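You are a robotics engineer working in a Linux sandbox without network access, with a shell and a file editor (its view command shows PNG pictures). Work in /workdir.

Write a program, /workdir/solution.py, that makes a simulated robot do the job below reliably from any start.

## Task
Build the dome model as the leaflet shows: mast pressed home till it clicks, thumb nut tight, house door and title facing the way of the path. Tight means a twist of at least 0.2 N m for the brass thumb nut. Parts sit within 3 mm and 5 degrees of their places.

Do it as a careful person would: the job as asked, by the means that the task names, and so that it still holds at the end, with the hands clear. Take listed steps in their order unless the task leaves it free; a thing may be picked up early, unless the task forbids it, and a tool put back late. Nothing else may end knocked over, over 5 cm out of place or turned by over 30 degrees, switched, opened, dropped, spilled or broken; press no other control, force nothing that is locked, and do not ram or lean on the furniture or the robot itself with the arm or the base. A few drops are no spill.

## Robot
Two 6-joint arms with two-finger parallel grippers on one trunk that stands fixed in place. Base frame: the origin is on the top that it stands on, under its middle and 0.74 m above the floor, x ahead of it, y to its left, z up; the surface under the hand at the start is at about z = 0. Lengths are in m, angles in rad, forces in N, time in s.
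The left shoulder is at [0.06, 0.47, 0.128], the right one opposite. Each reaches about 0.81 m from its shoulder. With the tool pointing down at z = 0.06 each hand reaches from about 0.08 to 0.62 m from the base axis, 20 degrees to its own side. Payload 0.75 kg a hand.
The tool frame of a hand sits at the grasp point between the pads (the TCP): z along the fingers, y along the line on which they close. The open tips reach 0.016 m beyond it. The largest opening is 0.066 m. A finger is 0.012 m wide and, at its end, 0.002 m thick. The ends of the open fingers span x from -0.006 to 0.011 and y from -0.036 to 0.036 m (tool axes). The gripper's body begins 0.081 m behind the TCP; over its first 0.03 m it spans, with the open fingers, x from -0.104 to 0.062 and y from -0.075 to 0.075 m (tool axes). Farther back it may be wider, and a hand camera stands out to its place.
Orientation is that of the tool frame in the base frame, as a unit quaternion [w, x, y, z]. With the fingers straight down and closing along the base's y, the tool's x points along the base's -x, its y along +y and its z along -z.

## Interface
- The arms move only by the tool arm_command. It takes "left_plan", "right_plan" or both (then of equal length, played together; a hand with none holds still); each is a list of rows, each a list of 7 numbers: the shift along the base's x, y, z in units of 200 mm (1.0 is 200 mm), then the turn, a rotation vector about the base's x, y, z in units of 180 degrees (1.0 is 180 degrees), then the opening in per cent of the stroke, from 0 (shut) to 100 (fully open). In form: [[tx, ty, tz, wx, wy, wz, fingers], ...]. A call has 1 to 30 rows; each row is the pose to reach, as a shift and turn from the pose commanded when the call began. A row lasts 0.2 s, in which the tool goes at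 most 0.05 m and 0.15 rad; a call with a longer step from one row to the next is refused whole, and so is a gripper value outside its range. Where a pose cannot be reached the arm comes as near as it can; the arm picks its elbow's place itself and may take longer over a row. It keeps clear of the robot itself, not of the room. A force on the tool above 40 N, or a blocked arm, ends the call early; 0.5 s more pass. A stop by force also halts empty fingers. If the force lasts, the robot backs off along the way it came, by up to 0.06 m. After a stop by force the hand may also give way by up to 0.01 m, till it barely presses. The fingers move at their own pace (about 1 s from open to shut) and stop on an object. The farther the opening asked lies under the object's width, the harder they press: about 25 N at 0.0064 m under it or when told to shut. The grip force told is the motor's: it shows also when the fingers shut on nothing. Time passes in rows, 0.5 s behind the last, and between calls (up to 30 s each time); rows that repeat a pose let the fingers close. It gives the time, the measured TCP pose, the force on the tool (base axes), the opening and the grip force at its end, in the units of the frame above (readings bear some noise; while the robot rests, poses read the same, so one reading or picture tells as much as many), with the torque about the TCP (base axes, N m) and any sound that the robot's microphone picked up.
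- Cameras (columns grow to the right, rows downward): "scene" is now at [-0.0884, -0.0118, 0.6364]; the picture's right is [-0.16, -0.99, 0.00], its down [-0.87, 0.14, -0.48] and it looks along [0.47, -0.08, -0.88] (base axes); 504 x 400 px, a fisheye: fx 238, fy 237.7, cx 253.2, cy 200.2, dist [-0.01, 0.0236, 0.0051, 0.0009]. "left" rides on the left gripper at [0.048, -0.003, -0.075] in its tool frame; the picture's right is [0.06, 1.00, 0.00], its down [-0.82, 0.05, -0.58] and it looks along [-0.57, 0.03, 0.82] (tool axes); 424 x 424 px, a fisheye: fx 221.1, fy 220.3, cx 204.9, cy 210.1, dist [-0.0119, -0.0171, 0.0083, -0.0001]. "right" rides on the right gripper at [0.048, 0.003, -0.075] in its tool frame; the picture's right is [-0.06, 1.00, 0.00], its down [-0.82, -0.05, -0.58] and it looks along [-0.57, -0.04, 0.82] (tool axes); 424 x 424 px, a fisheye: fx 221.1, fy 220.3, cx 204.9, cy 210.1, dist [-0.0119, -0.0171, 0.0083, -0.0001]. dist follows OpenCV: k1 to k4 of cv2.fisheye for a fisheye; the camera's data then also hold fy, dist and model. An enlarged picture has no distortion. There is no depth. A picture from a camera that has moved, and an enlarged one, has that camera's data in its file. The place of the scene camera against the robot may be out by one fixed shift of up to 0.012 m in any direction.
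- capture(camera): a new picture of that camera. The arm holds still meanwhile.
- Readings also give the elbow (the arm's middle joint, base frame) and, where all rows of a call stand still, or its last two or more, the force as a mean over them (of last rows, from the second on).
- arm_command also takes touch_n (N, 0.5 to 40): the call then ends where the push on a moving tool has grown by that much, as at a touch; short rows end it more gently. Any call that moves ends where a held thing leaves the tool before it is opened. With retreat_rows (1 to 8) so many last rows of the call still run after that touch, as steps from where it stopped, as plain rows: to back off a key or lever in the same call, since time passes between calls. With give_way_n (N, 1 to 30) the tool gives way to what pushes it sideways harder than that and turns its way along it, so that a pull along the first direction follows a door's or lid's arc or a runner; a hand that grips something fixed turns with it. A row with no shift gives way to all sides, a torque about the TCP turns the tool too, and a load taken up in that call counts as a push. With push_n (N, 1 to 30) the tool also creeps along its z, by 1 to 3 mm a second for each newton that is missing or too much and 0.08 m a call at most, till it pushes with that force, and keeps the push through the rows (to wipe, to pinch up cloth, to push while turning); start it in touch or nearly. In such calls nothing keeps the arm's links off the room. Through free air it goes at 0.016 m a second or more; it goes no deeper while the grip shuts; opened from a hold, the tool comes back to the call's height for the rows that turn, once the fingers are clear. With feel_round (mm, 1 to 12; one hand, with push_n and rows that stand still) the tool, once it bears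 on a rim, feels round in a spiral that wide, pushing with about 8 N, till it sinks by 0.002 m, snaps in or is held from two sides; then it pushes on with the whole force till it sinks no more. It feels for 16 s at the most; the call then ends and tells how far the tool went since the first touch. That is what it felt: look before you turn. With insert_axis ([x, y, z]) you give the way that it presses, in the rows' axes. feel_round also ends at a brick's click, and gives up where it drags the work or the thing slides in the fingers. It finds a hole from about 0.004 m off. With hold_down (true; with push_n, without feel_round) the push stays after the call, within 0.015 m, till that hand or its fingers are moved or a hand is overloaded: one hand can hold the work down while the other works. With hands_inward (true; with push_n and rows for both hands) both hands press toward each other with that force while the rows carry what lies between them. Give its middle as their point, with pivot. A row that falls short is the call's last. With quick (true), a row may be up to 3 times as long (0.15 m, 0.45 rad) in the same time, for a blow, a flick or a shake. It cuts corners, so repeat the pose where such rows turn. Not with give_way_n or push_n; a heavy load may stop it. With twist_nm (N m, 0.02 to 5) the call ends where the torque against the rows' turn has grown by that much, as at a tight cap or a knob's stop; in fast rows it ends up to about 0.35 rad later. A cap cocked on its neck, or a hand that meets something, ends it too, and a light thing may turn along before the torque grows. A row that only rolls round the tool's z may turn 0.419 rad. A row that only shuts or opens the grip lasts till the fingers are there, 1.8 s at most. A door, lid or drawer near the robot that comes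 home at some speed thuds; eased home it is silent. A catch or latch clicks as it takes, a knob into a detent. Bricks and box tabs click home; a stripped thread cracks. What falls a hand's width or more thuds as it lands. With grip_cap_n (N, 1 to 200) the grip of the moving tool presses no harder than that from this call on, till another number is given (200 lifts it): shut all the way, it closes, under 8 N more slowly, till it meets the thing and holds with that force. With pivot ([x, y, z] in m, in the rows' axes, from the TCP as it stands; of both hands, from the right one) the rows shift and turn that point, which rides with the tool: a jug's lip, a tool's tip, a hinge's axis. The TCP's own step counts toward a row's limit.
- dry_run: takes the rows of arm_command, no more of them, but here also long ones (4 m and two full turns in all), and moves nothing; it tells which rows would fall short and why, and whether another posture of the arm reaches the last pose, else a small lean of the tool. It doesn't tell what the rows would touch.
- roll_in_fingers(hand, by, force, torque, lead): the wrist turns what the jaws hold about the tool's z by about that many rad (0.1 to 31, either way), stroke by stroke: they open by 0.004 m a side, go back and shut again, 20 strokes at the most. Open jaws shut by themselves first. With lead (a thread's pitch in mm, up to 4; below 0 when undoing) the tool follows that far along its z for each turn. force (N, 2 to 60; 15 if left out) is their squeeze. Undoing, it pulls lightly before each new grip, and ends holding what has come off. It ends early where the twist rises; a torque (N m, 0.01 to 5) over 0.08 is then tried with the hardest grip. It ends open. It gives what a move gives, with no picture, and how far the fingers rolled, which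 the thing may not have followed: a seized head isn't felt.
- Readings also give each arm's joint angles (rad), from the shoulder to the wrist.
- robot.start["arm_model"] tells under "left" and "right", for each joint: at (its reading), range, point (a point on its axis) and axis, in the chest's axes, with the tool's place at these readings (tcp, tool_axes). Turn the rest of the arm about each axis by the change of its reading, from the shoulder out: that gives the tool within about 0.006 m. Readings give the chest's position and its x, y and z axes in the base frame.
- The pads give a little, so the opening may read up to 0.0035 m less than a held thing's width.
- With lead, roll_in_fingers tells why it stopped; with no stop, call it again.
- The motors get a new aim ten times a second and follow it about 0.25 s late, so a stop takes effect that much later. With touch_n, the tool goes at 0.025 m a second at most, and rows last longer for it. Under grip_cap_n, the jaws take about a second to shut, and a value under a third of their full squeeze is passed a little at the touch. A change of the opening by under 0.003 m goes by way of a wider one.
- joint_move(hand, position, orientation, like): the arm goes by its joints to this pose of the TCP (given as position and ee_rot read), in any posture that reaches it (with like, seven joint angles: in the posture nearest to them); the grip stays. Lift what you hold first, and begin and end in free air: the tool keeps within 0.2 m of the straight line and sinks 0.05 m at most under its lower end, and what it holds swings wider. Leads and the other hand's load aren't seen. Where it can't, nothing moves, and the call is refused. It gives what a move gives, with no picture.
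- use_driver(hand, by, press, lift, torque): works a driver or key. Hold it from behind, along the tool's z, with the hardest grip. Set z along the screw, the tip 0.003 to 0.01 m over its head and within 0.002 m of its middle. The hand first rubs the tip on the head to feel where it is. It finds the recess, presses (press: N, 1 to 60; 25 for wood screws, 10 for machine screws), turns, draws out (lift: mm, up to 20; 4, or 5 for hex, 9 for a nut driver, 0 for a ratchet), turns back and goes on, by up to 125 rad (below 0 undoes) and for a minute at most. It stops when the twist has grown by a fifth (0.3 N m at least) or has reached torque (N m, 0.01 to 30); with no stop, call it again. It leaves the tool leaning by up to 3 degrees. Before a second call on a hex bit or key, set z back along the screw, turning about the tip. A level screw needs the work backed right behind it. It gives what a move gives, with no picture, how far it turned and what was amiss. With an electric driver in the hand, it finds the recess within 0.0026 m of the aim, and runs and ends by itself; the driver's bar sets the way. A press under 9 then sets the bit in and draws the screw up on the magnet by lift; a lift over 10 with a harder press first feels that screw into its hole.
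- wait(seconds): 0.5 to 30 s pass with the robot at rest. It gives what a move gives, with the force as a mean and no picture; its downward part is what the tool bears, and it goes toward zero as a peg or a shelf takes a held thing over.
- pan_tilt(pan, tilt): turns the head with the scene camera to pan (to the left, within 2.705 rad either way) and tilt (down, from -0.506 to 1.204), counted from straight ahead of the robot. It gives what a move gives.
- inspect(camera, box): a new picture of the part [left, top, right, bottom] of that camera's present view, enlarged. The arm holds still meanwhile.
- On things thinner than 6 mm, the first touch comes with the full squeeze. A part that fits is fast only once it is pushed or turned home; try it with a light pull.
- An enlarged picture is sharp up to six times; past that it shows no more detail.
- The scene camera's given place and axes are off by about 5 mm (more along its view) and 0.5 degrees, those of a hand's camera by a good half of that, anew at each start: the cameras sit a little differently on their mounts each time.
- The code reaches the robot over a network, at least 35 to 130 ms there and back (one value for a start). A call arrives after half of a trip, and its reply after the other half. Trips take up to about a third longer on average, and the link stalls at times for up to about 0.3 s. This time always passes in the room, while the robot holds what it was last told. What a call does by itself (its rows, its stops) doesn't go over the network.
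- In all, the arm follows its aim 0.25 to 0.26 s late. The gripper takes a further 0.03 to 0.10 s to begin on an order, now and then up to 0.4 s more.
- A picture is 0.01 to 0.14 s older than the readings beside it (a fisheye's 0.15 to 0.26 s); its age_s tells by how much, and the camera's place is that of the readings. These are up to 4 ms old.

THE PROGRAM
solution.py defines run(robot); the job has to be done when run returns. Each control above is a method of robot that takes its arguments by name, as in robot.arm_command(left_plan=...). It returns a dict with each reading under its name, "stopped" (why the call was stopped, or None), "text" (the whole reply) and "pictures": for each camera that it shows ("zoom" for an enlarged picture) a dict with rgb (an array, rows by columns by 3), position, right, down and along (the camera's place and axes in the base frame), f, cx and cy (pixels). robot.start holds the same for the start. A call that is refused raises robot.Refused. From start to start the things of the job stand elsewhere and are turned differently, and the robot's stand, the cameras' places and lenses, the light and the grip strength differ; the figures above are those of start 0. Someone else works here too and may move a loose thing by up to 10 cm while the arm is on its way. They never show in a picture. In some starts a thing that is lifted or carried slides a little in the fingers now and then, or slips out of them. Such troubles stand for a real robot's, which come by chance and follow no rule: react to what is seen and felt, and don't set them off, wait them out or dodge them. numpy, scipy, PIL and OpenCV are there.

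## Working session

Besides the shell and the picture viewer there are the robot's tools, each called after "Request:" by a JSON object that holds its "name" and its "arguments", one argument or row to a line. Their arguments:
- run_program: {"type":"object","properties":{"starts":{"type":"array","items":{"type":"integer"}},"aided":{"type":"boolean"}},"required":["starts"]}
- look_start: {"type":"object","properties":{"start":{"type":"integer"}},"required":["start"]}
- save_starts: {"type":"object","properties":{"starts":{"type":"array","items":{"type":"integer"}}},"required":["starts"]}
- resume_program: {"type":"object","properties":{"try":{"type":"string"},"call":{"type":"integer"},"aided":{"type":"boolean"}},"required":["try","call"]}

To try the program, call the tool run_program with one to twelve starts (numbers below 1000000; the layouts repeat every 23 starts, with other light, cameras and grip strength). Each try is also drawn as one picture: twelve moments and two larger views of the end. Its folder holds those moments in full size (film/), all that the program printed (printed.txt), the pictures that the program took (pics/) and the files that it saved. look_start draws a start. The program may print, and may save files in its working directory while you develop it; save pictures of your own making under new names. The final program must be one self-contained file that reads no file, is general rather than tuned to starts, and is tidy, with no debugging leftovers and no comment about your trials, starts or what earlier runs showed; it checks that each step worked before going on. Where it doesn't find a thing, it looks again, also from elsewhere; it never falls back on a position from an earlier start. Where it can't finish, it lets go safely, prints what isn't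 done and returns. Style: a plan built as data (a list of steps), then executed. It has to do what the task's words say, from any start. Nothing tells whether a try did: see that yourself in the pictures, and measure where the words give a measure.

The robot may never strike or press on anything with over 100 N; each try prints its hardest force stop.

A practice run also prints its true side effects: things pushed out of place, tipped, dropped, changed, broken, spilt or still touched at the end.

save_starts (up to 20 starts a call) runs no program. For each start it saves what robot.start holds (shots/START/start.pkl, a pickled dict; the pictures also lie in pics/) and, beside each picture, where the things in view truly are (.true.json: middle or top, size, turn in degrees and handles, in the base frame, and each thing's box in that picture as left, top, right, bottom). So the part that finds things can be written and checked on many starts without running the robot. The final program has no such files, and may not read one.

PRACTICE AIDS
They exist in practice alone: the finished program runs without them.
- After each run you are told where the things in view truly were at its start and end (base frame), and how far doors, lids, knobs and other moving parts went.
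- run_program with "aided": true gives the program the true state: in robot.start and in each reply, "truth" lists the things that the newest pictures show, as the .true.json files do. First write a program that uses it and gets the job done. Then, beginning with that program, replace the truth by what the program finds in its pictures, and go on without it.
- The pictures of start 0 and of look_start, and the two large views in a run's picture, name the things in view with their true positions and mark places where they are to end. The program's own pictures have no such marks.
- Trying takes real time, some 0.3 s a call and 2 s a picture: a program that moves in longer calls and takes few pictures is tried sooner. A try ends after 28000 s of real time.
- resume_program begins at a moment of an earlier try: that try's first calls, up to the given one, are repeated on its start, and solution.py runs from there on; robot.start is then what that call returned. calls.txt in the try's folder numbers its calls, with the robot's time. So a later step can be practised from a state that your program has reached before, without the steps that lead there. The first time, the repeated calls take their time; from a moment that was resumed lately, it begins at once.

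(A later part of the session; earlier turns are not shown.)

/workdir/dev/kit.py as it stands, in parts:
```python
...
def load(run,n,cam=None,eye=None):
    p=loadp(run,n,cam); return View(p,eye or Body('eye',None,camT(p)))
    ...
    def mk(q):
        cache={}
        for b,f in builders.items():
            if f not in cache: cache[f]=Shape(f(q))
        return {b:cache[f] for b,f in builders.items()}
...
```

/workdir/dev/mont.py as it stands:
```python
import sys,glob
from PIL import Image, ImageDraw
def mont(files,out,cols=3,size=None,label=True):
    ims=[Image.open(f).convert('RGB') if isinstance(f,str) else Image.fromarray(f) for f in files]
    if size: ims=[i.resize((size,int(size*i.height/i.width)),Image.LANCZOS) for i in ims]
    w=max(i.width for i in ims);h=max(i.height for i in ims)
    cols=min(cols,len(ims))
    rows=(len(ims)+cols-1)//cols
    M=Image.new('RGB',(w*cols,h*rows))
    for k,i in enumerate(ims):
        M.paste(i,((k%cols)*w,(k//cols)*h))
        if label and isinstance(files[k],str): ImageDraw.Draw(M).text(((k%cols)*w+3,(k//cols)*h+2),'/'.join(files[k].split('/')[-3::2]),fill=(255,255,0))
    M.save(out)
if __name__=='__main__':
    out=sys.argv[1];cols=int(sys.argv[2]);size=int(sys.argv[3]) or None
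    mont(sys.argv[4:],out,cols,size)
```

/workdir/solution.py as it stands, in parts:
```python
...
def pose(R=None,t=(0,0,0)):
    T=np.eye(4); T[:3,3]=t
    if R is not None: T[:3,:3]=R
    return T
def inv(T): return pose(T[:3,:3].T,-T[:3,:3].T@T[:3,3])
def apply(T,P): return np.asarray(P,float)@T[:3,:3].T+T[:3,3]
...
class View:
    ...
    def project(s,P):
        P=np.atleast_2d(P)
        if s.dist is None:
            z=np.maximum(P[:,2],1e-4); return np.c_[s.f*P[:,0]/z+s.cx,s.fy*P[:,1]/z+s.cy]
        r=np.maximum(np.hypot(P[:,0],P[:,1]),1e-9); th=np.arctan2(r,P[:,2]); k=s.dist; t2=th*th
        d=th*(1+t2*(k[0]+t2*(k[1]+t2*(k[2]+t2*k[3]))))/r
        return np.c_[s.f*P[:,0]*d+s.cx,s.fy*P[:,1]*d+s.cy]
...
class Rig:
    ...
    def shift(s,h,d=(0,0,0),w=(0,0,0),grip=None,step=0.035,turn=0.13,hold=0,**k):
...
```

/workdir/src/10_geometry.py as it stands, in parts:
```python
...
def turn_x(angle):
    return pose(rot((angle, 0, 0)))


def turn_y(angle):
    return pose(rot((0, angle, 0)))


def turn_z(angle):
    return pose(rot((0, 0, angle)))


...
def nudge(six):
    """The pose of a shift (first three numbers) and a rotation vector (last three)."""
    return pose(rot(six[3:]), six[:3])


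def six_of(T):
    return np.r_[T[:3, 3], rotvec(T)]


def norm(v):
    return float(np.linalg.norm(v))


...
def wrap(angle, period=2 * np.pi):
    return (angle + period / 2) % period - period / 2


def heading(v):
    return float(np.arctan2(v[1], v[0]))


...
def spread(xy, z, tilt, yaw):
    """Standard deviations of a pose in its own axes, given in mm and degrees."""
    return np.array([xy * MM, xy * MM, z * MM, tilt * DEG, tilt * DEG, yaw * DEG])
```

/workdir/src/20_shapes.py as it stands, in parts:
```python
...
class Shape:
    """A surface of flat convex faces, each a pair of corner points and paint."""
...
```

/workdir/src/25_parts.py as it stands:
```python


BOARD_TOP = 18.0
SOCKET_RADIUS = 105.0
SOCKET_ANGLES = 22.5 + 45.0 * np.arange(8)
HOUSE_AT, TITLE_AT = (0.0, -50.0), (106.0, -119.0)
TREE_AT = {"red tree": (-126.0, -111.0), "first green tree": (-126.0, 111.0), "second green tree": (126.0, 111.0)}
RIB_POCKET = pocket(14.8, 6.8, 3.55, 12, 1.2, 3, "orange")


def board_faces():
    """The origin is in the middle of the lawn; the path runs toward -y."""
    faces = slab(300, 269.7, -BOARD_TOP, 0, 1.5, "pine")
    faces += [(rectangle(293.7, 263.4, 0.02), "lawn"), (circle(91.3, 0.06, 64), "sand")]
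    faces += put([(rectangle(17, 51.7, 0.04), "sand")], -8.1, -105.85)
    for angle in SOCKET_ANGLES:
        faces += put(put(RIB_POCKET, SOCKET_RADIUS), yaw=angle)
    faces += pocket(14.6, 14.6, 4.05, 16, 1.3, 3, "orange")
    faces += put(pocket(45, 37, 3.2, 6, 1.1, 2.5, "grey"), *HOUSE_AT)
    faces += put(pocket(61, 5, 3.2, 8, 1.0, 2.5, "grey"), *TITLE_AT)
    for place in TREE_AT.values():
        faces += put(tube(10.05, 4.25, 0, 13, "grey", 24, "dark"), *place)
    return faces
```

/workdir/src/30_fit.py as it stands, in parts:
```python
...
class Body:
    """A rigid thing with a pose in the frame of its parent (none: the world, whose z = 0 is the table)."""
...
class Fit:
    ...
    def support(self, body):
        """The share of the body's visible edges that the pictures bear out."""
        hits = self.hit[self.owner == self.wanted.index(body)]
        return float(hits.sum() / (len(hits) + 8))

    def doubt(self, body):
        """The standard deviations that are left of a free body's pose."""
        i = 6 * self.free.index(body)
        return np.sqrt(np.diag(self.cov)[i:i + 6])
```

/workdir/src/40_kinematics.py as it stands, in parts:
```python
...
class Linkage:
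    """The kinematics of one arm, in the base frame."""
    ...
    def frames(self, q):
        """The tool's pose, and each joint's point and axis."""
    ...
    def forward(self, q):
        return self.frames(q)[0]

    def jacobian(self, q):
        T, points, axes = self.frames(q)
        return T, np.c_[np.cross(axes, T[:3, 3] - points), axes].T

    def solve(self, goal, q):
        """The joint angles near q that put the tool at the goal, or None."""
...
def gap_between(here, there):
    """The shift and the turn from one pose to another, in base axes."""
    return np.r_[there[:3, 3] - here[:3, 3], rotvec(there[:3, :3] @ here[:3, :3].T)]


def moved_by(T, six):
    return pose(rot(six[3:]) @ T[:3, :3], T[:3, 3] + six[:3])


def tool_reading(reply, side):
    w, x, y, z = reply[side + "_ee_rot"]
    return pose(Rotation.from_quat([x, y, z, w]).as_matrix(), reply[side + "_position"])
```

```bash
cd /workdir && sed -i 's/^BOARD_TOP = 18.0/BOARD_TOP = 20.0/' src/25_parts.py && cat > dev/base1.py <<'E'

import pickle, time
BAND = np.array([4, 11, 6, 3, 1.5, 4]) * 1e-3
ROW = np.array([0.2, 0.2, 0.2, np.pi, np.pi, np.pi])
def camT(p):
    R=np.array([p['right'],p['down'],p['along']],float).T; u,_,v=np.linalg.svd(R); return pose(u@v,p['position'])
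def down(yaw,tilt=0,side=0): return turn_z(yaw*DEG)@turn_y(-tilt*DEG)@turn_x(side*DEG)@np.diag([-1.,1,-1,1])
class XArm:
    def __init__(s,rig,side):
        s.rig,s.side=rig,side; st=rig.robot.start
        s.link=Linkage(st['arm_model'][side],np.array(st['chest position']))
        s.q=None; s.read(st); s.q_cmd=s.q.copy(); s.lag=np.zeros(6); s.opening=100
        s.mount=inv(s.T)@camT(st['pictures'][side])
    def read(s,r):
        q=np.array(r[s.side+'_joint angles'])[JOINTS]; s.T=tool_reading(r,s.side)
        T,J=s.link.jacobian(q); w=np.array([1/3e-5]*3+[1/6e-4]*3)
        A=np.vstack([J*w[:,None],np.eye(6)/3e-4]); b=np.r_[gap_between(T,s.T)*w,np.zeros(6)]
        s.q=q+np.linalg.lstsq(A,b,rcond=None)[0]; s.T=s.link.forward(s.q)
        s.gap=r[s.side+'_finger_gap']; s.force=np.array(r[s.side+'_wrist_force'])
    def ik(s,T):
        best=None
        base=s.link.points[0]; 
        for roll in (-2.5,-1,1,2.5):
            q0=np.array([-heading(T[:3,3]-base)*(1 if s.link.axes[0][2]<0 else -1),0.2,1.3,0,1.5,roll])
            q=s.link.solve(T,q0)
            if q is None: continue
            q[5]=wrap(q[5])
            if (q>s.link.limits[:,0]+.03).all() and (q<s.link.limits[:,1]-.03).all() and abs(q[3])<1.5: return q
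    def follow(s,path,hold=0,gain=1.0,**k):
        q_cmd,lag,prev=s.q_cmd,s.lag,s.q; cmds=[]
        for q in path:
            step=q-prev; new=np.where(np.abs(step)>3e-4,np.sign(step)*BAND,lag)
            q_cmd=q_cmd+step*gain+new-lag; lag=new; prev=q; cmds.append(q_cmd)
        return s.send(cmds+[q_cmd]*hold,**k)
    def send(s,cmds,**k):
        while cmds:
            part,cmds=cmds[:30],cmds[30:]; T0=s.link.forward(s.q_cmd); q0=s.q.copy()
            rows=[[*map(float,gap_between(T0,s.link.forward(q))/ROW),s.opening] for q in part]
            r=s.rig.call('arm_command',**{s.side+'_plan':rows},**k)
            s.lag=np.clip(s.lag+part[-1]-s.q_cmd-(s.q-q0),-BAND,BAND); s.q_cmd=part[-1]
            s.rig.log[-1][2]['q_cmd']=s.q_cmd.copy(); s.rig.log[-1][2]['q']=s.q.copy()
            if r['stopped']: print('stopped',r['stopped']); break
        return r
    def joint_path(s,q0,q1,step=0.035,turn=0.115):
        Ts=[s.link.forward(q0+(q1-q0)*t) for t in np.linspace(0,1,11)]
        g=np.array([gap_between(a,b) for a,b in zip(Ts,Ts[1:])])*10
        n=int(np.ceil(max(np.linalg.norm(g[:,:3],axis=1).max()/step,np.linalg.norm(g[:,3:],axis=1).max()/turn,1)))
        return [q0+(q1-q0)*(i+1)/n for i in range(n)]
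    def go(s,*Ts,hold=2):
        path=[];q=s.q
        for T in Ts:
            q1=s.ik(T)
            if q1 is None: print('no ik'); return False
            path+=s.joint_path(q,q1); q=q1
        s.follow(path,hold); return True
    def line(s,T,step=0.01,hold=1,**k):
        g=gap_between(s.T,T); n=int(np.ceil(max(norm(g[:3])/step,norm(g[3:])/0.08,1))); q=s.q; path=[]
        for i in range(n): q=s.link.solve(moved_by(s.T,g*(i+1)/n),q); path.append(q)
        return s.follow(path,hold,**k)
    def grip(s,gap,hold=5,**k):
        s.opening=float(np.clip(gap/0.066*100,0,100)); return s.send([s.q_cmd]*hold,**k)
class XRig:
    def __init__(s,robot):
        s.robot=robot; s.log=[]; s.n=0; s.r=robot.start; s.arms={}
        s.arms={h:XArm(s,h) for h in ('left','right')}
        s.lens={c:View(p,Body('e',None,camT(p))) for c,p in robot.start['pictures'].items()}
    def call(s,name,**k):
        r=getattr(s.robot,name)(**k); s.n+=1
        if 'left_position' in r:
            s.r=r
            for a in s.arms.values(): a.read(r)
        s.log.append((s.n,name,dict(k),dict(r),{a:b for a,b in s.r.items() if a!='pictures'}))
        return r
    def snap(s,c): return s.call('capture',camera=c)['pictures'][c]
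    def box(s,c,u,v,half):
        H,W=s.lens[c].rgb.shape[:2]; u=np.clip(u,half,W-half); v=np.clip(v,half,H-half)
        return s.call('inspect',camera=c,box=[int(u-half),int(v-half),int(u+half),int(v+half)])['pictures']['zoom']
    def zoom(s,c,P,half):
        T=s.lens[c].eye.T if c=='scene' else s.arms[c].T@s.arms[c].mount
        return s.box(c,*s.lens[c].project(apply(inv(T),P)),half)
    def save(s): pickle.dump(s.log,open('log.pkl','wb')); pickle.dump(s.robot.start,open('start.pkl','wb'))
E
cat > dev/e3.py <<'E'
def run(robot):
    g=XRig(robot); L,R=g.arms['left'],g.arms['right']; rng=np.random.default_rng(1)
    c=np.array([t for t in robot.start['truth'] if t['name']=='site board'][0]['centre'])*(1,1,0)
    park={'left':shift(0.3,0.45,0.25)@down(0),'right':shift(0.3,-0.45,0.25)@down(0)}
    for A,B in ((R,L),(L,R)):
        B.go(park[B.side]); sh=A.link.points[1]; n=0; h0=heading(c-sh)/DEG; yaw=h0
        while n<26:
            y=h0+wrap(yaw-h0+rng.uniform(-70,70),340); tilt=rng.choice([0,0,rng.uniform(-20,35),rng.uniform(-8,8)]); side=rng.choice([0,0,0,rng.uniform(-15,15)])
            T=shift(*(c+[rng.uniform(-.1,.1),rng.uniform(-.14,.08),rng.uniform(.1,.19)]))@down(y,tilt,side)
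            C=T@A.mount; hit=C[:3,3]-C[:3,2]*C[2,3]/C[2,2]
            if norm(hit-c)>0.16 or A.ik(T) is None or (T[1,3]>0.03 and T[2,3]<0.17): continue
            if A is L and n==0: A.go(shift(0,0,0.1)@T) 
            yaw=y; A.go(T,hold=3); g.snap(A.side); n+=1
        A.line(shift(0,0,0.06)@A.T,step=0.03)
    L.go(shift(0.3,0.36,0.25)@down(-90,20)); 
    L.go(shift(0.27,0.13,0.23)@down(-90,50),hold=3)
    for yaw,gap in ((90,66),(45,66),(0,66),(0,6),(-45,6),(-85,6)):
        R.opening=gap/66*100; R.go(shift(0.27,-0.09,0.24)@down(yaw),hold=4); g.snap('left'); g.zoom('left',[0.27,-0.09,0.28],75); g.zoom('scene',[0.27,-0.09,0.3],70); print(g.n)
    g.save()
E
cat > dev/mk.sh <<'E'
#!/bin/bash
# usage: mk.sh file...   (experiment = src modules up to 49 + given dev files)
cd /workdir; cat src/[0-4]*.py "$@" > solution.py; python -m py_compile solution.py && wc -l solution.py
E
chmod +x dev/mk.sh; dev/mk.sh dev/base1.py dev/e3.py; cd dev; python - <<'E'
from kit import *
exec(open('base1.py').read())
class Rb: start=pickle.load(open('/workdir/shots/0/start.pkl','rb'))
g=XRig(Rb)
for h,A in g.arms.items(): print(A.q, A.ik(A.T))
print(g.arms['left'].ik(shift(0.27,0.13,0.23)@down(-90,50)),[g.arms['right'].ik(shift(0.27,-0.09,0.24)@down(y)) for y in (90,0,-85)])
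E
```

```text
607 solution.py
[0.61 0.08 1.51 0.   1.57 0.61] [0.61 0.08 1.51 0.   1.57 0.61]
[ 1.1   0.65  0.46 -0.    2.05  1.09] [ 1.1   0.65  0.46 -0.    2.05  1.09]
[ 0.73 -0.23  2.05  0.86  0.86 -1.27] [array([ 1.07,  0.27,  1.18, -0.  ,  1.7 , -0.51]), array([1.07, 0.27, 1.18, 0.  , 1.7 , 1.06]), array([1.07, 0.27, 1.18, 0.  , 1.7 , 2.55])]
```

Request:
{"name": "run_program", "arguments": {
  "starts": [0,7],
  "aided": true
}}

```text
start 0: the program ran to its end; ended at 189 s after 137 calls; force stops 0; side effects: none; picture: runs/011_start0/film.png
truly, at the start (base frame, m): site board middle [0.285, -0.021, 0.018], turned -173.0 degrees; plywood rib middle [0.159, 0.22, 0.074], turned -92.0 degrees; plywood rib middle [0.193, 0.219, 0.074], turned -92.0 degrees; plywood rib middle [0.227, 0.218, 0.074], turned -92.0 degrees; plywood rib middle [0.261, 0.217, 0.074], turned -92.0 degrees; plywood rib middle [0.295, 0.216, 0.074], turned -92.0 degrees; plywood rib middle [0.329, 0.214, 0.074], turned -92.0 degrees; plywood rib middle [0.363, 0.213, 0.074], turned -92.0 degrees; plywood rib middle [0.397, 0.212, 0.074], turned -92.0 degrees; green model tree middle [0.232, 0.434, 0.038], turned 17.0 degrees; green model tree middle [0.061, 0.242, 0.038], turned 51.0 degrees; red model tree middle [0.486, 0.427, 0.038], turned 133.0 degrees; title plate middle [0.2, 0.335, 0.026], turned -90.0 degrees; model house middle [0.263, -0.48, 0.023], turned -171.0 degrees; crown hub middle [0.112, -0.226, 0.009], turned 94.0 degrees; clamp disc middle [0.215, -0.22, 0.004], turned -76.0 degrees
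truly, at the end (base frame, m): site board middle [0.285, -0.021, 0.018], turned -173.0 degrees; plywood rib middle [0.159, 0.22, 0.074], turned -92.0 degrees; plywood rib middle [0.193, 0.219, 0.074], turned -92.0 degrees; plywood rib middle [0.227, 0.218, 0.074], turned -92.0 degrees; plywood rib middle [0.261, 0.217, 0.074], turned -92.0 degrees; plywood rib middle [0.295, 0.216, 0.074], turned -92.0 degrees; plywood rib middle [0.329, 0.214, 0.074], turned -92.0 degrees; plywood rib middle [0.363, 0.213, 0.074], turned -92.0 degrees; plywood rib middle [0.397, 0.212, 0.074], turned -92.0 degrees; green model tree middle [0.232, 0.434, 0.038], turned 17.0 degrees; green model tree middle [0.061, 0.242, 0.038], turned 51.0 degrees; red model tree middle [0.486, 0.427, 0.038], turned 133.0 degrees; title plate middle [0.2, 0.335, 0.026], turned -90.0 degrees; model house middle [0.263, -0.48, 0.023], turned -171.0 degrees; crown hub middle [0.112, -0.226, 0.009], turned 94.0 degrees; clamp disc middle [0.215, -0.22, 0.004], turned -76.0 degrees
no ik
117
121
125
129
133
137

start 7: the program crashed; ended at 141 s after 107 calls; force stops 0; side effects: none; picture: runs/011_start7/film.png
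truly, at the start (base frame, m): site board middle [0.268, 0.003, 0.018], turned -90.0 degrees; plywood rib middle [0.233, 0.263, 0.074], turned -95.0 degrees; plywood rib middle [0.267, 0.261, 0.074], turned -95.0 degrees; plywood rib middle [0.301, 0.258, 0.074], turned -95.0 degrees; plywood rib middle [0.335, 0.255, 0.074], turned -95.0 degrees; plywood rib middle [0.369, 0.252, 0.074], turned -95.0 degrees; plywood rib middle [0.402, 0.249, 0.074], turned -95.0 degrees; plywood rib middle [0.436, 0.246, 0.074], turned -95.0 degrees; plywood rib middle [0.47, 0.244, 0.074], turned -95.0 degrees; green model tree middle [0.043, 0.081, 0.038], turned 60.0 degrees; green model tree middle [0.312, 0.491, 0.038], turned 105.0 degrees; red model tree middle [0.555, 0.414, 0.038], turned 129.0 degrees; title plate middle [0.243, 0.378, 0.026], turned -87.0 degrees; model house middle [0.476, -0.023, 0.023], turned 7.0 degrees; crown hub middle [0.243, -0.525, 0.009], turned -64.0 degrees; clamp disc middle [0.225, -0.263, 0.004], turned 151.0 degrees
truly, at the end (base frame, m): site board middle [0.231, -0.062, 0.018], turned -89.0 degrees; plywood rib middle [0.233, 0.263, 0.074], turned -95.0 degrees; plywood rib middle [0.267, 0.261, 0.074], turned -95.0 degrees; plywood rib middle [0.301, 0.258, 0.074], turned -95.0 degrees; plywood rib middle [0.335, 0.255, 0.074], turned -95.0 degrees; plywood rib middle [0.369, 0.252, 0.074], turned -95.0 degrees; plywood rib middle [0.402, 0.249, 0.074], turned -95.0 degrees; plywood rib middle [0.436, 0.246, 0.074], turned -95.0 degrees; plywood rib middle [0.47, 0.244, 0.074], turned -95.0 degrees; green model tree middle [0.043, 0.081, 0.038], turned 60.0 degrees; green model tree middle [0.312, 0.491, 0.038], turned 105.0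 degrees; red model tree middle [0.555, 0.414, 0.038], turned 129.0 degrees; title plate middle [0.243, 0.378, 0.026], turned -87.0 degrees; model house middle [0.476, -0.023, 0.023], turned 7.0 degrees; crown hub middle [0.243, -0.525, 0.009], turned -64.0 degrees; clamp disc middle [0.225, -0.263, 0.004], turned 151.0 degrees
no ik
Traceback (most recent call last):
  File "solution.py", line 602, in run
    A.line(shift(0,0,0.06)@A.T,step=0.03)
    ~~~~~~^^^^^^^^^^^^^^^^^^^^^^^^^^^^^^^
  File "solution.py", line 566, in line
    return s.follow(path,hold,**k)
           ~~~~~~~~^^^^^^^^^^^^^^^
  File "solution.py", line 539, in follow
    step=q-prev; new=np.where(np.abs(step)>3e-4,np.sign(step)*BAND,lag)
         ~^~~~~
TypeError: unsupported operand type(s) for -: 'NoneType' and 'float'
```

```bash
cd /workdir/dev && cat >> kit.py <<'E'
def loadlog(run,start='*'):
    return pickle.load(open(glob.glob(f'/workdir/runs/{run:03d}_start{start}/log.pkl')[0],'rb'))
def pics_of(L): return {n:(list(r['pictures'].values())[0],last,k) for n,name,k,r,last in L if r.get('pictures')}
E
python - <<'E'
from kit import *
P=pics_of(loadlog(11,0))
mont([P[n][0]['rgb'] for n in (116,120,124,128,132,136)],'/workdir/v/a.png',3,560)
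mont([P[n][0]['rgb'] for n in (115,123,135,117,125,137)],'/workdir/v/b.png',3,500)
E
```

```text
(no output)
```

View /workdir/v/a.png

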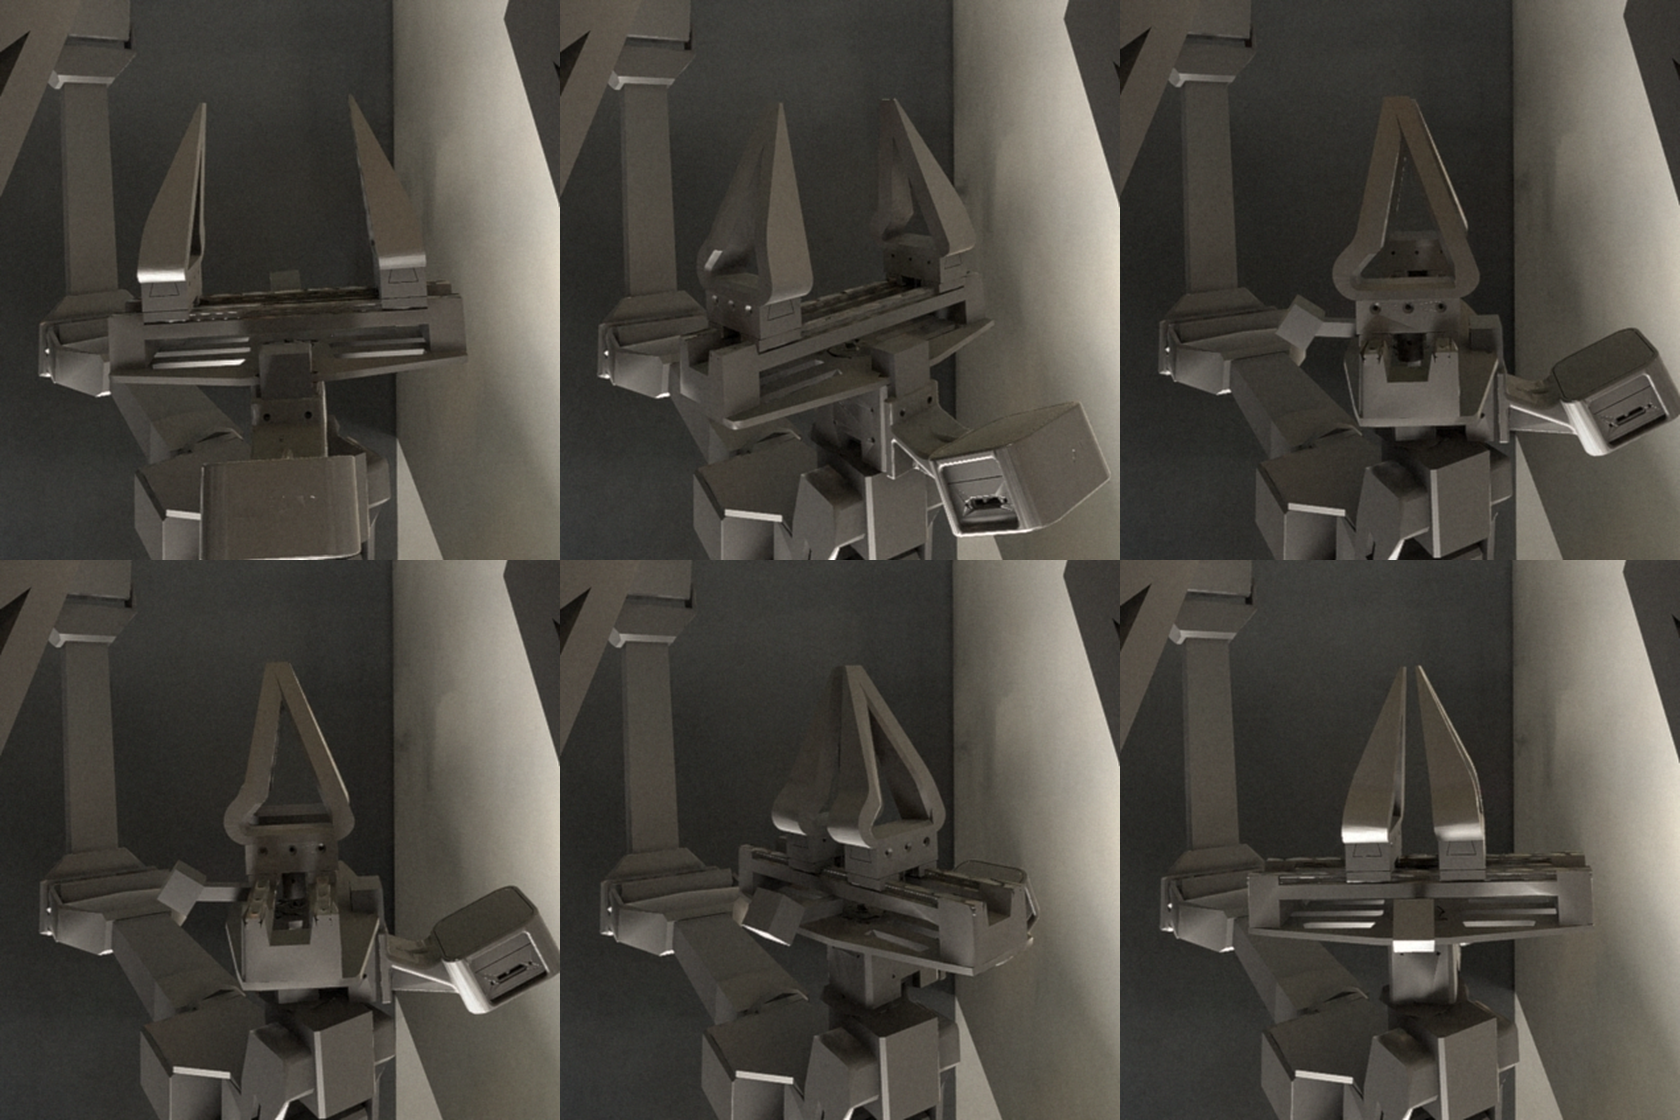

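View /workdir/v/b.png

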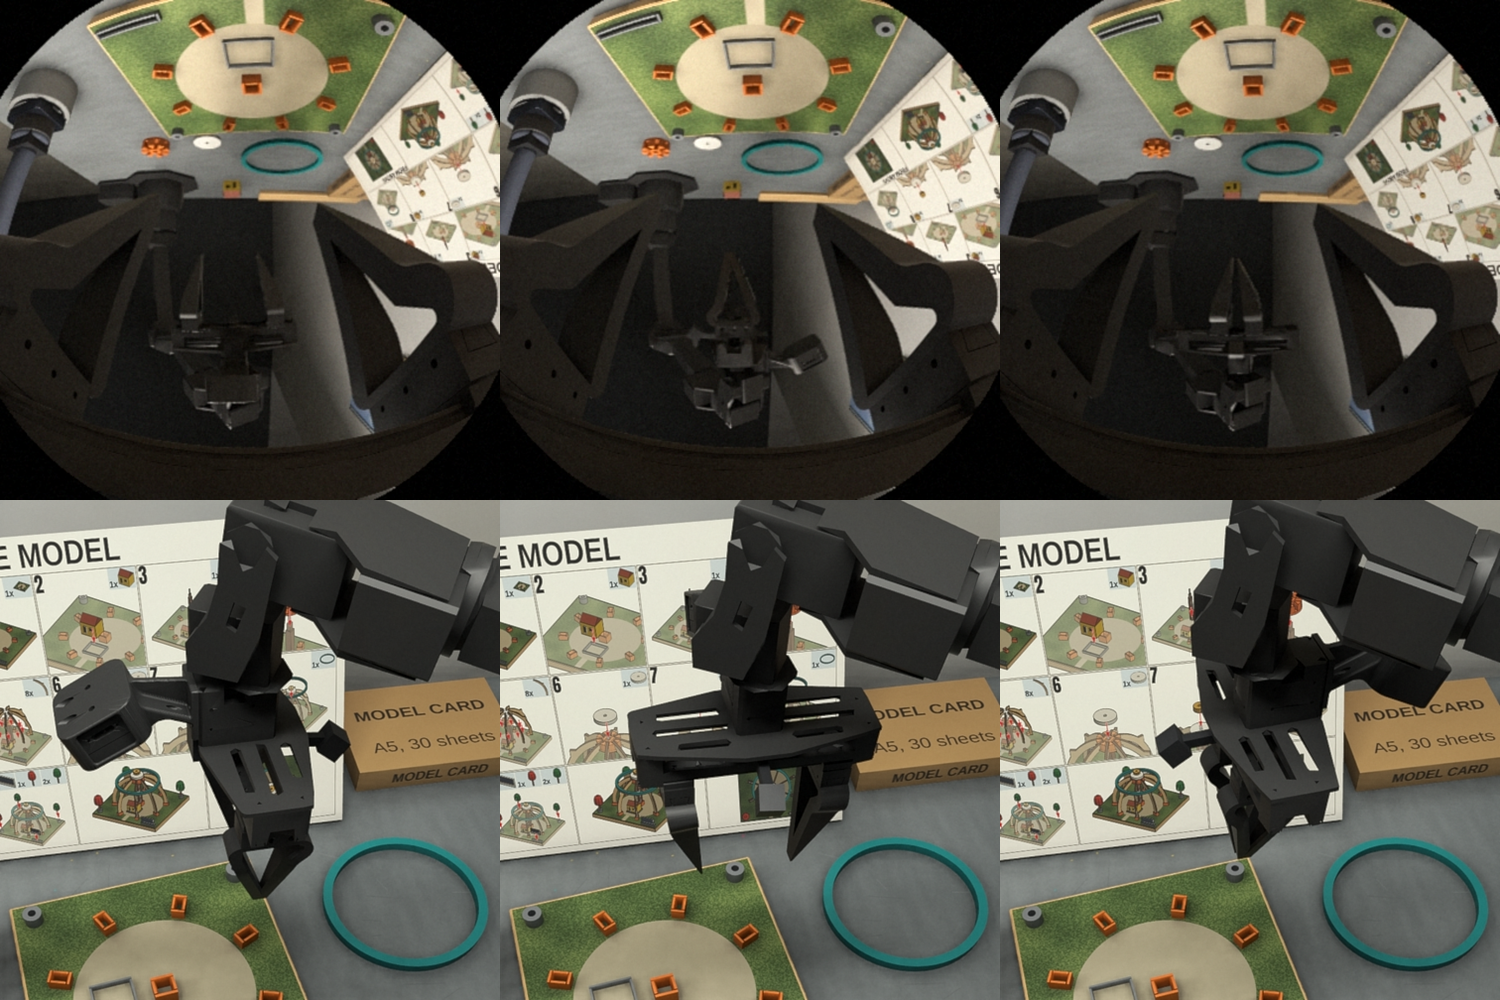

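```bash
cd /workdir/dev && cat > an4.py <<'E'
from kit import *
exec(open('base1.py').read())
L=loadlog(11,0); P=pics_of(L); st=pickle.load(open(glob.glob('/workdir/runs/011_start0/start.pkl')[0],'rb'))
B=Body('board',Shape(board_faces()),shift(0.285,-0.021,0.020)@turn_z(-173*DEG))
qs={}; out=[]
for n,name,k,r,last in L:
    if name=='arm_command': h='left' if 'left_plan' in k else 'right'; q=k['q']; qc=k['q_cmd']
    if name!='capture' or n>112: continue
    p=r['pictures'][h]; lk=Linkage(st['arm_model'][h],np.array(st['chest position'])); T=lk.forward(q)
    M=inv(tool_reading(st,h))@camT(st['pictures'][h])
    hand=Body('hand',None,T.copy()); v=View(p,Body('eye',None,M,hand))
    best=None
    for tr in range(12):
        hand.T=T@nudge(np.random.default_rng(tr).normal(size=6)*spread(5,5,3,3)*(tr>0))
        f=Fit([v],[B],{hand:spread(8,8,4,4)},reaches=(30,14,6,3),tries=12)
        if best is None or f.support(B)>best[0]: best=f.support(B),hand.T.copy(),f.doubt(hand)
        if best[0]>0.5: break
    s,Tt,d=best; dq=lk.solve(Tt,q); dq=(dq-q)/DEG if dq is not None else np.zeros(6)
    out.append((h,q,qc,T,Tt,s))
    print(n,h[0],f'{s:.2f}','q',np.round(q/DEG),'tool',six_of(inv(T)@Tt)/spread(1,1,1,1),'dq',dq)
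pickle.dump(out,open('/workdir/v/err0.pkl','wb'))
E
python an4.py
```

```text
3 r 0.79 q [ 68.  46.  37.  -4. 104.   2.] tool [ 3.38  1.46 -0.5  -3.43  0.01 -3.67] dq [-1.07 -1.32  2.21  3.4  -0.93 -3.88]
5 r 0.79 q [ 52.  21.  78.   1.  78. -21.] tool [ 2.41  1.36 -1.99 -3.8  -1.83 -2.13] dq [-1.79 -0.76  0.99  4.38 -0.31 -4.83]
7 r 0.83 q [68. 17. 75. -3. 85. 47.] tool [ 6.72  0.34 -1.66 -2.6   1.69 -2.59] dq [-0.7  -1.39  1.8   3.08 -1.06 -3.57]
9 r 0.73 q [ 53.  37.  56.   1.  87. -33.] tool [ 3.11  0.78 -2.   -3.37 -2.84 -2.71] dq [-1.78 -1.16  1.84  4.39 -0.93 -4.78]
11 r 0.75 q [ 65.  18.  89. -10.  62. -35.] tool [ 3.87  2.97 -0.7  -2.46 -2.18 -1.17] dq [-1.52 -1.03  1.32  3.99 -0.75 -4.49]
13 r 0.86 q [ 61.  25.  67.   0.  88. -61.] tool [ 2.06  2.32 -1.81 -1.92 -4.14 -2.87] dq [-1.99 -0.83  1.11  4.56 -0.36 -5.03]
15 r 0.65 q [ 54.  17.  92.  -8.  65. -17.] tool [ 3.97  1.81 -1.   -3.09 -1.43 -1.06] dq [-1.54 -1.04  1.26  3.95 -0.74 -4.28]
17 r 0.72 q [ 49.  24.  72.  -5.  87. -69.] tool [ 0.47  2.11 -0.58 -1.6  -3.92 -2.83] dq [-1.73 -0.25  0.13  4.13  0.32 -4.8 ]
19 r 0.70 q [ 71.   9.  96.  -1.  76. -31.] tool [ 1.97  5.2  -0.57 -2.74 -2.59 -1.96] dq [-1.4  -1.24  1.6   3.81 -0.97 -4.32]
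21 r 0.85 q [67. 42. 41. -0. 97. 20.] tool [ 4.31  0.54 -1.6  -3.27  0.63 -3.22] dq [-1.01 -1.87  3.16  3.32 -1.69 -3.93]
23 r 0.79 q [ 64.  12.  96.   1.  71. -27.] tool [ 2.02  3.55 -1.61 -2.96 -2.21 -1.62] dq [-1.49 -1.01  1.22  3.89 -0.63 -4.41]
25 r 0.84 q [65. 27. 69. -1. 81.  9.] tool [ 4.82  1.57 -1.7  -3.43 -0.39 -2.43] dq [-1.12 -1.63  2.47  3.49 -1.59 -4.18]
27 r 0.78 q [ 56.  -6. 121.  10.  40. -20.] tool [ 1.95 -1.29 -3.81 -1.69 -1.5  -0.14] dq [-1.73 -1.07  1.18  4.51 -0.48 -5.17]
29 r 0.74 q [ 58.  15.  93.  -1.  72. -24.] tool [ 2.68  2.62 -1.75 -3.19 -1.88 -1.68] dq [-1.59 -0.91  1.04  3.89 -0.38 -4.49]
31 r 0.76 q [60. 15. 81.  0. 90.  6.] tool [ 5.27  3.5  -1.07 -3.66 -0.58 -2.74] dq [-1.13 -1.58  2.01  3.5  -1.26 -3.94]
33 r 0.82 q [65. 14. 79. -1. 84. 27.] tool [ 6.51  1.43 -1.4  -3.54  0.56 -2.55] dq [-1.05 -1.75  2.33  3.52 -1.56 -4.01]
35 r 0.82 q [66. 16. 85. -5. 77. 70.] tool [ 5.58 -2.55 -0.92 -1.7   2.65 -1.99] dq [-0.87 -1.24  1.63  3.22 -1.01 -3.59]
37 r 0.83 q [ 64.  45.  36.  -1. 101. 135.] tool [ 0.4  -2.5  -1.42  2.23  2.06 -3.56] dq [-0.89 -0.16  0.04  3.06  0.37 -3.83]
39 r 0.82 q [ 59.  36.  58.  -1.  87. 122.] tool [ 0.1  -2.34 -1.65  1.88  3.38 -2.64] dq [-1.34 -0.57  0.72  3.85 -0.18 -4.18]
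41 r 0.88 q [54. 32. 58.  8. 90. 76.] tool [ 1.6  -1.35 -3.94 -1.48  3.64 -2.84] dq [-1.44 -0.81  1.04  3.91 -0.4  -4.32]
43 r 0.73 q [ 62.  10.  98.   4.  67. 137.] tool [ 0.79 -3.8  -2.47  1.59  2.62 -1.5 ] dq [-1.02 -0.98  1.08  3.34 -0.75 -3.86]
46 r 0.74 q [  51.   29.   74.    0.   80. -145.] tool [-1.18 -0.05 -1.8   3.18 -2.26 -2.18] dq [-1.51 -0.12 -0.06  3.91  0.44 -4.37]
48 r 0.78 q [  63.   40.   41.  -11.   90. -131.] tool [-0.48  2.2   0.21  2.14 -3.25 -2.91] dq [-1.53  0.1  -0.59  4.07  0.88 -4.43]
50 r 0.79 q [  56.   43.   34.   -2.   99. -160.] tool [ 0.09 -0.2  -1.74  2.98 -1.69 -3.55] dq [-1.22  1.49 -3.18  3.5   2.36 -4.16]
52 r 0.85 q [ 65.  10.  89.  -2.  81. -90.] tool [-2.82  2.69 -1.26  0.15 -3.75 -2.29] dq [-1.45 -0.57  0.54  3.78 -0.02 -4.31]
54 r 0.82 q [  52.   11.   96.    6.   66. -140.] tool [-1.31 -0.31 -3.    2.85 -1.82 -1.44] dq [-1.53 -0.56  0.54  3.86 -0.09 -4.51]
59 l 0.72 q [65. 56. 26.  0. 99.  1.] tool [ 2.72  0.3  -6.55  1.29 -0.62  2.25] dq [-0.47 -2.56  3.7   1.29 -1.75 -2.55]
61 l 0.81 q [69. 47. 34.  0. 99. -3.] tool [ 2.46 -0.32 -7.08  0.83 -0.75  2.29] dq [-0.3  -1.7   1.81  0.89 -0.8  -2.46]
63 l 0.79 q [ 61.  33.  60.  -4.  83. -44.] tool [ 1.93  1.61 -6.23  0.49 -1.7   1.89] dq [-0.84 -0.97  0.43  1.63 -0.35 -2.97]
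65 l 0.87 q [ 61.  52.  16.   3. 121. -68.] tool [ 0.87  1.96 -5.93  0.01 -1.29  2.67] dq [0. 0. 0. 0. 0. 0.]
67 l 0.82 q [ 67.  39.  49.  -0.  93. -69.] tool [ 0.43  2.36 -6.37 -0.06 -1.3   2.13] dq [-0.58  0.23 -1.62  1.2   0.9  -2.63]
69 l 0.85 q [ 66.  23.  65.   0.  90. -39.] tool [ 2.06  0.43 -6.07  0.34 -1.63  2.02] dq [-0.75 -1.14  0.68  1.33 -0.57 -2.76]
71 l 0.84 q [ 70.  35.  45.  -1. 100.  13.] tool [ 3.17  1.33 -6.4   1.6  -0.46  2.26] dq [-0.63 -1.63  1.61  1.5  -0.75 -2.65]
73 l 0.85 q [ 66.  33.  61.   3.  92. -55.] tool [ 0.63  0.94 -6.1  -0.05 -1.62  2.1 ] dq [-0.67 -0.65 -0.01  1.27 -0.23 -2.69]
75 l 0.85 q [ 72.  20.  72.  -0.  87. -16.] tool [ 1.54 -0.4  -6.31  0.63 -1.33  1.95] dq [-0.44 -1.21  0.66  1.01 -0.53 -2.44]
77 l 0.84 q [ 76.  53.  16.  -6. 123. -22.] tool [ 2.2  -0.39 -6.26  0.43 -1.11  2.48] dq [-0.26 -1.65  1.73  0.92 -0.96 -2.23]
79 l 0.83 q [ 69.  27.  64.   0.  89. -59.] tool [-0.33  2.36 -6.    0.23 -1.18  2.08] dq [-0.57  0.2  -1.45  1.14  0.88 -2.64]
81 l 0.80 q [ 64.  20.  73.  12.  92. -22.] tool [ 2.21 -0.93 -5.55  0.52 -1.62  2.26] dq [-0.63 -1.42  1.19  1.08 -0.92 -2.8 ]
83 l 0.86 q [55. 32. 54. -1. 94.  7.] tool [ 3.64  1.64 -5.95  1.65 -0.59  2.23] dq [-0.76 -1.62  1.59  1.59 -0.72 -2.88]
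85 l 0.86 q [ 72.  19.  73.   1.  89. -45.] tool [-0.06  0.04 -6.01 -0.08 -1.3   2.02] dq [-0.39 -0.7  -0.08  0.87 -0.17 -2.41]
87 l 0.75 q [  61.   57.   16.   -0.  108. -103.] tool [ 1.3   3.57 -6.46 -0.64 -1.37  2.41] dq [0. 0. 0. 0. 0. 0.]
89 l 0.82 q [ 69.  39.  43. -13. 101. -78.] tool [ 1.15  2.55 -5.93 -0.12 -1.3   2.25] dq [-0.5   0.8  -2.79  1.18  1.49 -2.92]
91 l 0.84 q [  59.   36.   46.   -1.   98. -149.] tool [ 0.66  3.39 -6.29 -1.59  0.16  2.15] dq [-0.2   0.01 -1.22  1.31  0.28 -2.17]
94 l 0.82 q [ 69.  41.  41.  -7.  98. 163.] tool [ 4.35  5.2  -7.22 -0.71  0.54  2.21] dq [ 0.44  1.08 -3.27  0.8   1.94 -1.9 ]
96 l 0.75 q [ 68.  28.  75.   1.  75. 148.] tool [ 5.75  5.27 -6.83 -0.08  1.05  1.96] dq [ 0.61 -0.53 -0.46  0.63  0.14 -1.49]
98 l 0.84 q [62. 32. 54.  5. 93. 85.] tool [ 7.32  3.85 -6.93  1.38  0.43  2.31] dq [ 0.49 -2.35  2.61  0.56 -1.63 -1.83]
100 l 0.78 q [72. 38. 53.  7. 93. 61.] tool [ 5.85  0.81 -6.25  1.38  0.1   2.37] dq [ 0.12 -1.98  2.17  0.79 -1.34 -2.24]
102 l 0.82 q [65. 25. 73.  0. 80. 14.] tool [ 3.42 -0.12 -6.57  1.29 -0.88  1.91] dq [-0.34 -1.75  1.6   1.09 -0.98 -2.44]
104 l 0.80 q [ 70.  49.  29.   0. 103.  -5.] tool [ 2.54 -0.67 -6.68  0.73 -0.68  2.31] dq [-0.25 -1.81  2.12  0.82 -0.91 -2.39]
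106 l 0.85 q [ 74.  23.  65.   0.  93. -22.] tool [ 0.56 -0.99 -6.05  0.4  -1.03  2.19] dq [-0.24 -0.78  0.06  0.77 -0.08 -2.39]
108 l 0.76 q [ 65.  36.  58.   0.  87. -25.] tool [ 2.39  0.73 -6.71  0.7  -1.56  2.01] dq [-0.69 -1.55  1.42  1.32 -0.96 -2.79]
110 l 0.86 q [ 66.  22.  71.  -5.  77. -34.] tool [ 1.65  1.17 -6.74  0.55 -1.36  1.73] dq [-0.69 -1.05  0.39  1.39 -0.19 -2.77]
```

```bash
cd /workdir/dev && cat > an5.py <<'E'
from kit import *
from scipy.optimize import least_squares
out=pickle.load(open('/workdir/v/err0.pkl','rb')); st=pickle.load(open(glob.glob('/workdir/runs/011_start0/start.pkl')[0],'rb'))
U=spread(1,1,1,1)
for h in ('right','left'):
    lk=Linkage(st['arm_model'][h],np.array(st['chest position'])); D=[o for o in out if o[0]==h]
    M=inv(tool_reading(st,h))@camT(st['pictures'][h])
    def feats(q,qc):
        T,pts,ax=lk.frames(q); masses=[(pts[2]*0.6+pts[1]*0.4,0.8,1),(pts[3]*.6+pts[2]*.4,0.4,2),(pts[4],0.45,3),(apply(T,[-0.012,0,-0.11]),0.7,5)]
        g=np.array([sum(np.cross(c-pts[j],[0,0,-9.81*m])@ax[j] for c,m,k in masses if k>=j) for j in range(6)])
        return g
    for mode in ('off','off+grav','off+grav+lag','off+grav+base'):
        def res(x,prior=True):
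            r=[]
            for _,q,qc,T,Tt,s in D:
                d=x[:6]*DEG
                if 'grav' in mode: d=d+x[12:18]*DEG*feats(q,qc)
                if 'lag' in mode: d=d+x[18:24]*np.clip((qc-q),-0.03,0.03)
                Tp=lk.forward(q+d)@M@nudge(x[6:12]*U)@inv(M)
                if 'base' in mode: Tp=pose(None,[.285,-.021,0])@nudge(x[24:30]*U)@pose(None,[-.285,.021,0])@Tp
                r.append(six_of(inv(Tp)@Tt)/U*[1,1,1,3,3,3])
            r=np.array(r)
            return np.r_[r.ravel(),x*0.1] if prior else r/[1,1,1,3,3,3]
        x=least_squares(res,np.zeros(30)).x; r=res(x,False)
        print(h,mode,'rms',r.std(0),'max',np.abs(r).max(0)); print('   d',x[:6],'m',x[6:12],'g',x[12:18],'l',x[18:24],'b',x[24:])
    print(np.array([feats(o[1],o[2]) for o in D[:5]])); 
    G=np.array([feats(o[1],o[2]) for o in D]); E=np.array([o[2]-o[1] for o in D])*1e3
    for j in range(6): print(j,np.polyfit(G[:,j],E[:,j],1) if j else '',E[:,j].round(0))
E
python an5.py
```

```text
right off rms [0.83 0.68 0.59 0.25 0.31 0.09] max [1.83 1.39 1.43 0.48 0.59 0.25]
   d [-1.29 -0.63  0.79  3.68 -0.24 -2.8 ] m [-1.65 -1.68 -1.1  -0.41  0.89 -1.05] g [0. 0. 0. 0. 0. 0.] l [0. 0. 0. 0. 0. 0.] b [0. 0. 0. 0. 0. 0.]
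right off+grav rms [0.72 0.69 0.28 0.24 0.28 0.09] max [1.81 1.37 0.89 0.52 0.59 0.19]
   d [-1.29 -1.3   0.36  3.67 -0.19 -2.8 ] m [-1.66 -2.   -0.45 -0.39  0.9  -1.03] g [-0.    0.08  0.11  0.64 -0.17 -2.22] l [0. 0. 0. 0. 0. 0.] b [0. 0. 0. 0. 0. 0.]
right off+grav+lag rms [0.62 0.68 0.26 0.23 0.27 0.09] max [1.48 1.35 0.83 0.53 0.54 0.22]
   d [-1.29 -1.28  0.69  3.68 -0.19 -2.91] m [-1.88 -1.95 -0.73 -0.42  0.95 -0.89] g [-0.    0.08  0.04  0.4  -0.26 -2.93] l [0.16 0.01 0.01 0.12 0.04 0.15] b [0. 0. 0. 0. 0. 0.]
right off+grav+base rms [0.64 0.53 0.21 0.17 0.27 0.08] max [1.46 0.96 0.49 0.32 0.51 0.17]
   d [-1.39  0.54  0.61  3.84  0.02 -2.73] m [-1.62 -0.16 -3.2  -0.31  0.92 -0.98] g [ 0.    0.06 -0.06  0.12 -0.66 -0.93] l [ 0.  0.  0. -0. -0.  0.] b [ 1.08  1.88  9.63  1.25 -0.96  0.22]
[[ 0.    8.96  3.83  0.05  0.01 -0.01]
 [ 0.    7.14  3.91 -0.04  0.1   0.  ]
 [ 0.    6.81  3.94  0.09  0.09  0.  ]
 [ 0.    8.48  3.91 -0.06  0.07  0.  ]
 [ 0.    6.84  3.85  0.04  0.17 -0.02]]
0  [ 15.  10.   7.   6.  17.   4.   8.   2.  15.   2.   5.  12.  11.  17.  16.  11.  -7. -16. -12.  -9.  -6. -12.  -2. -12.  12.  -9.]
1 [-1.16  3.8 ] [ 11. -17.  -1.   0. -14. -10.  -6. -10. -11.  20.  -8.  15.   4.  14.  14.  -6.  25.   1. -11.  -1.  -6. -10. -33. -45. -29.  -1.]
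2 [-138.43  536.62] [ -5.  15. -21.   1.  16.  22.   2.  23.  16. -33.   8. -22.   7.  -7. -13. -13. -13.   1.  -9. -29.   9.  25.  61.  86.  41.  31.]
3 [69.46 -9.95] [-27. -22.  -7. -25. -41. -19. -34. -15. -26. -19. -26. -22. -42. -29. -19. -19.   4.  29.  22.   8.  28.  16.   5.  19. -11.  19.]
4 [ 62.08 -32.58] [ -9. -34.   1. -31. -37. -51. -18. -56. -36.   6. -28.  -4. -36. -26.  -9.  -7.   6. -20.  -5.  13. -28. -62. -76. -88. -65. -64.]
5 [-593.81    7.61] [  1.  13.  10.  11.  33.   9.  36.   4.  25.  10.  18.  17.  39.  15.  16.  17.   5.   2. -15.  -7. -18. -16.  13.  -6.  13. -25.]
left off rms [0.71 0.75 0.33 0.26 0.23 0.07] max [1.68 1.83 0.56 0.5  0.41 0.17]
   d [-0.06 -0.58  0.14  1.   -0.27 -2.33] m [ 2.97 -1.67 -3.35 -0.22 -0.01 -0.22] g [0. 0. 0. 0. 0. 0.] l [0. 0. 0. 0. 0. 0.] b [0. 0. 0. 0. 0. 0.]
left off+grav rms [0.72 0.73 0.31 0.24 0.22 0.07] max [1.79 1.79 0.66 0.5  0.43 0.17]
   d [-0.06 -1.02  0.43  1.   -0.24 -2.34] m [ 2.99 -1.84 -2.84 -0.24 -0.02 -0.24] g [-0.    0.05 -0.08  0.61  0.63 -1.46] l [0. 0. 0. 0. 0. 0.] b [0. 0. 0. 0. 0. 0.]
left off+grav+lag rms [0.64 0.72 0.29 0.25 0.22 0.08] max [1.33 1.65 0.94 0.53 0.42 0.15]
   d [-0.08 -1.1   0.4   1.   -0.21 -2.23] m [ 2.72 -1.42 -2.75 -0.39 -0.19 -0.21] g [ 0.    0.05 -0.05  0.51  1.15 -2.72] l [-0.01 -0.02 -0.01  0.16  0.1   0.02] b [0. 0. 0. 0. 0. 0.]
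left off+grav+base rms [0.47 0.66 0.26 0.18 0.21 0.07] max [0.96 1.29 0.56 0.4  0.41 0.17]
   d [-0.01  0.79  0.17  0.91 -0.29 -2.76] m [ 3.32 -1.43 -3.66 -0.2  -0.12 -0.14] g [ 0.    0.04 -0.03  0.72  0.18 -1.44] l [-0.  0.  0. -0.  0.  0.] b [ 1.19 -2.59 15.27 -1.54 -0.59  0.6 ]
[[ 0.    9.5   3.89  0.    0.07  0.  ]
 [ 0.    9.04  3.89 -0.    0.08  0.  ]
 [ 0.    8.23  3.95 -0.02  0.1  -0.01]
 [ 0.    8.93  3.5  -0.1  -0.06  0.01]
 [ 0.    8.58  3.87 -0.07  0.02  0.  ]]
0  [  2.   3.   8.  11.   8.   6.   8.   6.  10.   9.   4.   6.   3.  13. -17. -16. -26. -27. -39. -34. -28. -27. -17. -19. -18. -16.]
1 [ 11.2  -95.79] [ 47. -29. -35. -88. -46. -29.   6. -36. -27.   7. -32. -22.   3. -34.   3. -14. -18.  -1.   5.  47.  47.  22.  65.  -4.  46.   4.]
2 [-163.72  628.98] [-106.    3.   24.  159.   40.   17.  -21.   25.   15.  -22.   21.    7.  -13.   26.   20.   26.   32.   27.   -3.  -54.  -57.  -28.  -99.   15.  -52.    3.]
3 [131.49  -8.32] [-12. -14. -26. -23. -23. -22. -10. -20. -15. -21. -17. -16. -11. -21. -15. -21.   3.  16.  28.  21.   8.  -7. -12. -18. -20. -19.]
4 [268.53 -31.01] [  49.   -1.  -26. -100.  -40.  -16.    9.  -28.  -11.    6.  -24.   -8.    3.  -25.  -64.  -59.  -70.  -70.  -43.   -0.   10.   -9.   26.  -35.   -9.  -37.]
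5 [1585.81  -61.33] [  -0.   -3.   12.  -11.    5.   13.    9.    2.   16.   -8.    2.    9.   11.    2. -135. -111. -134. -122. -159. -142. -140. -135. -139. -135. -126. -119.]
```

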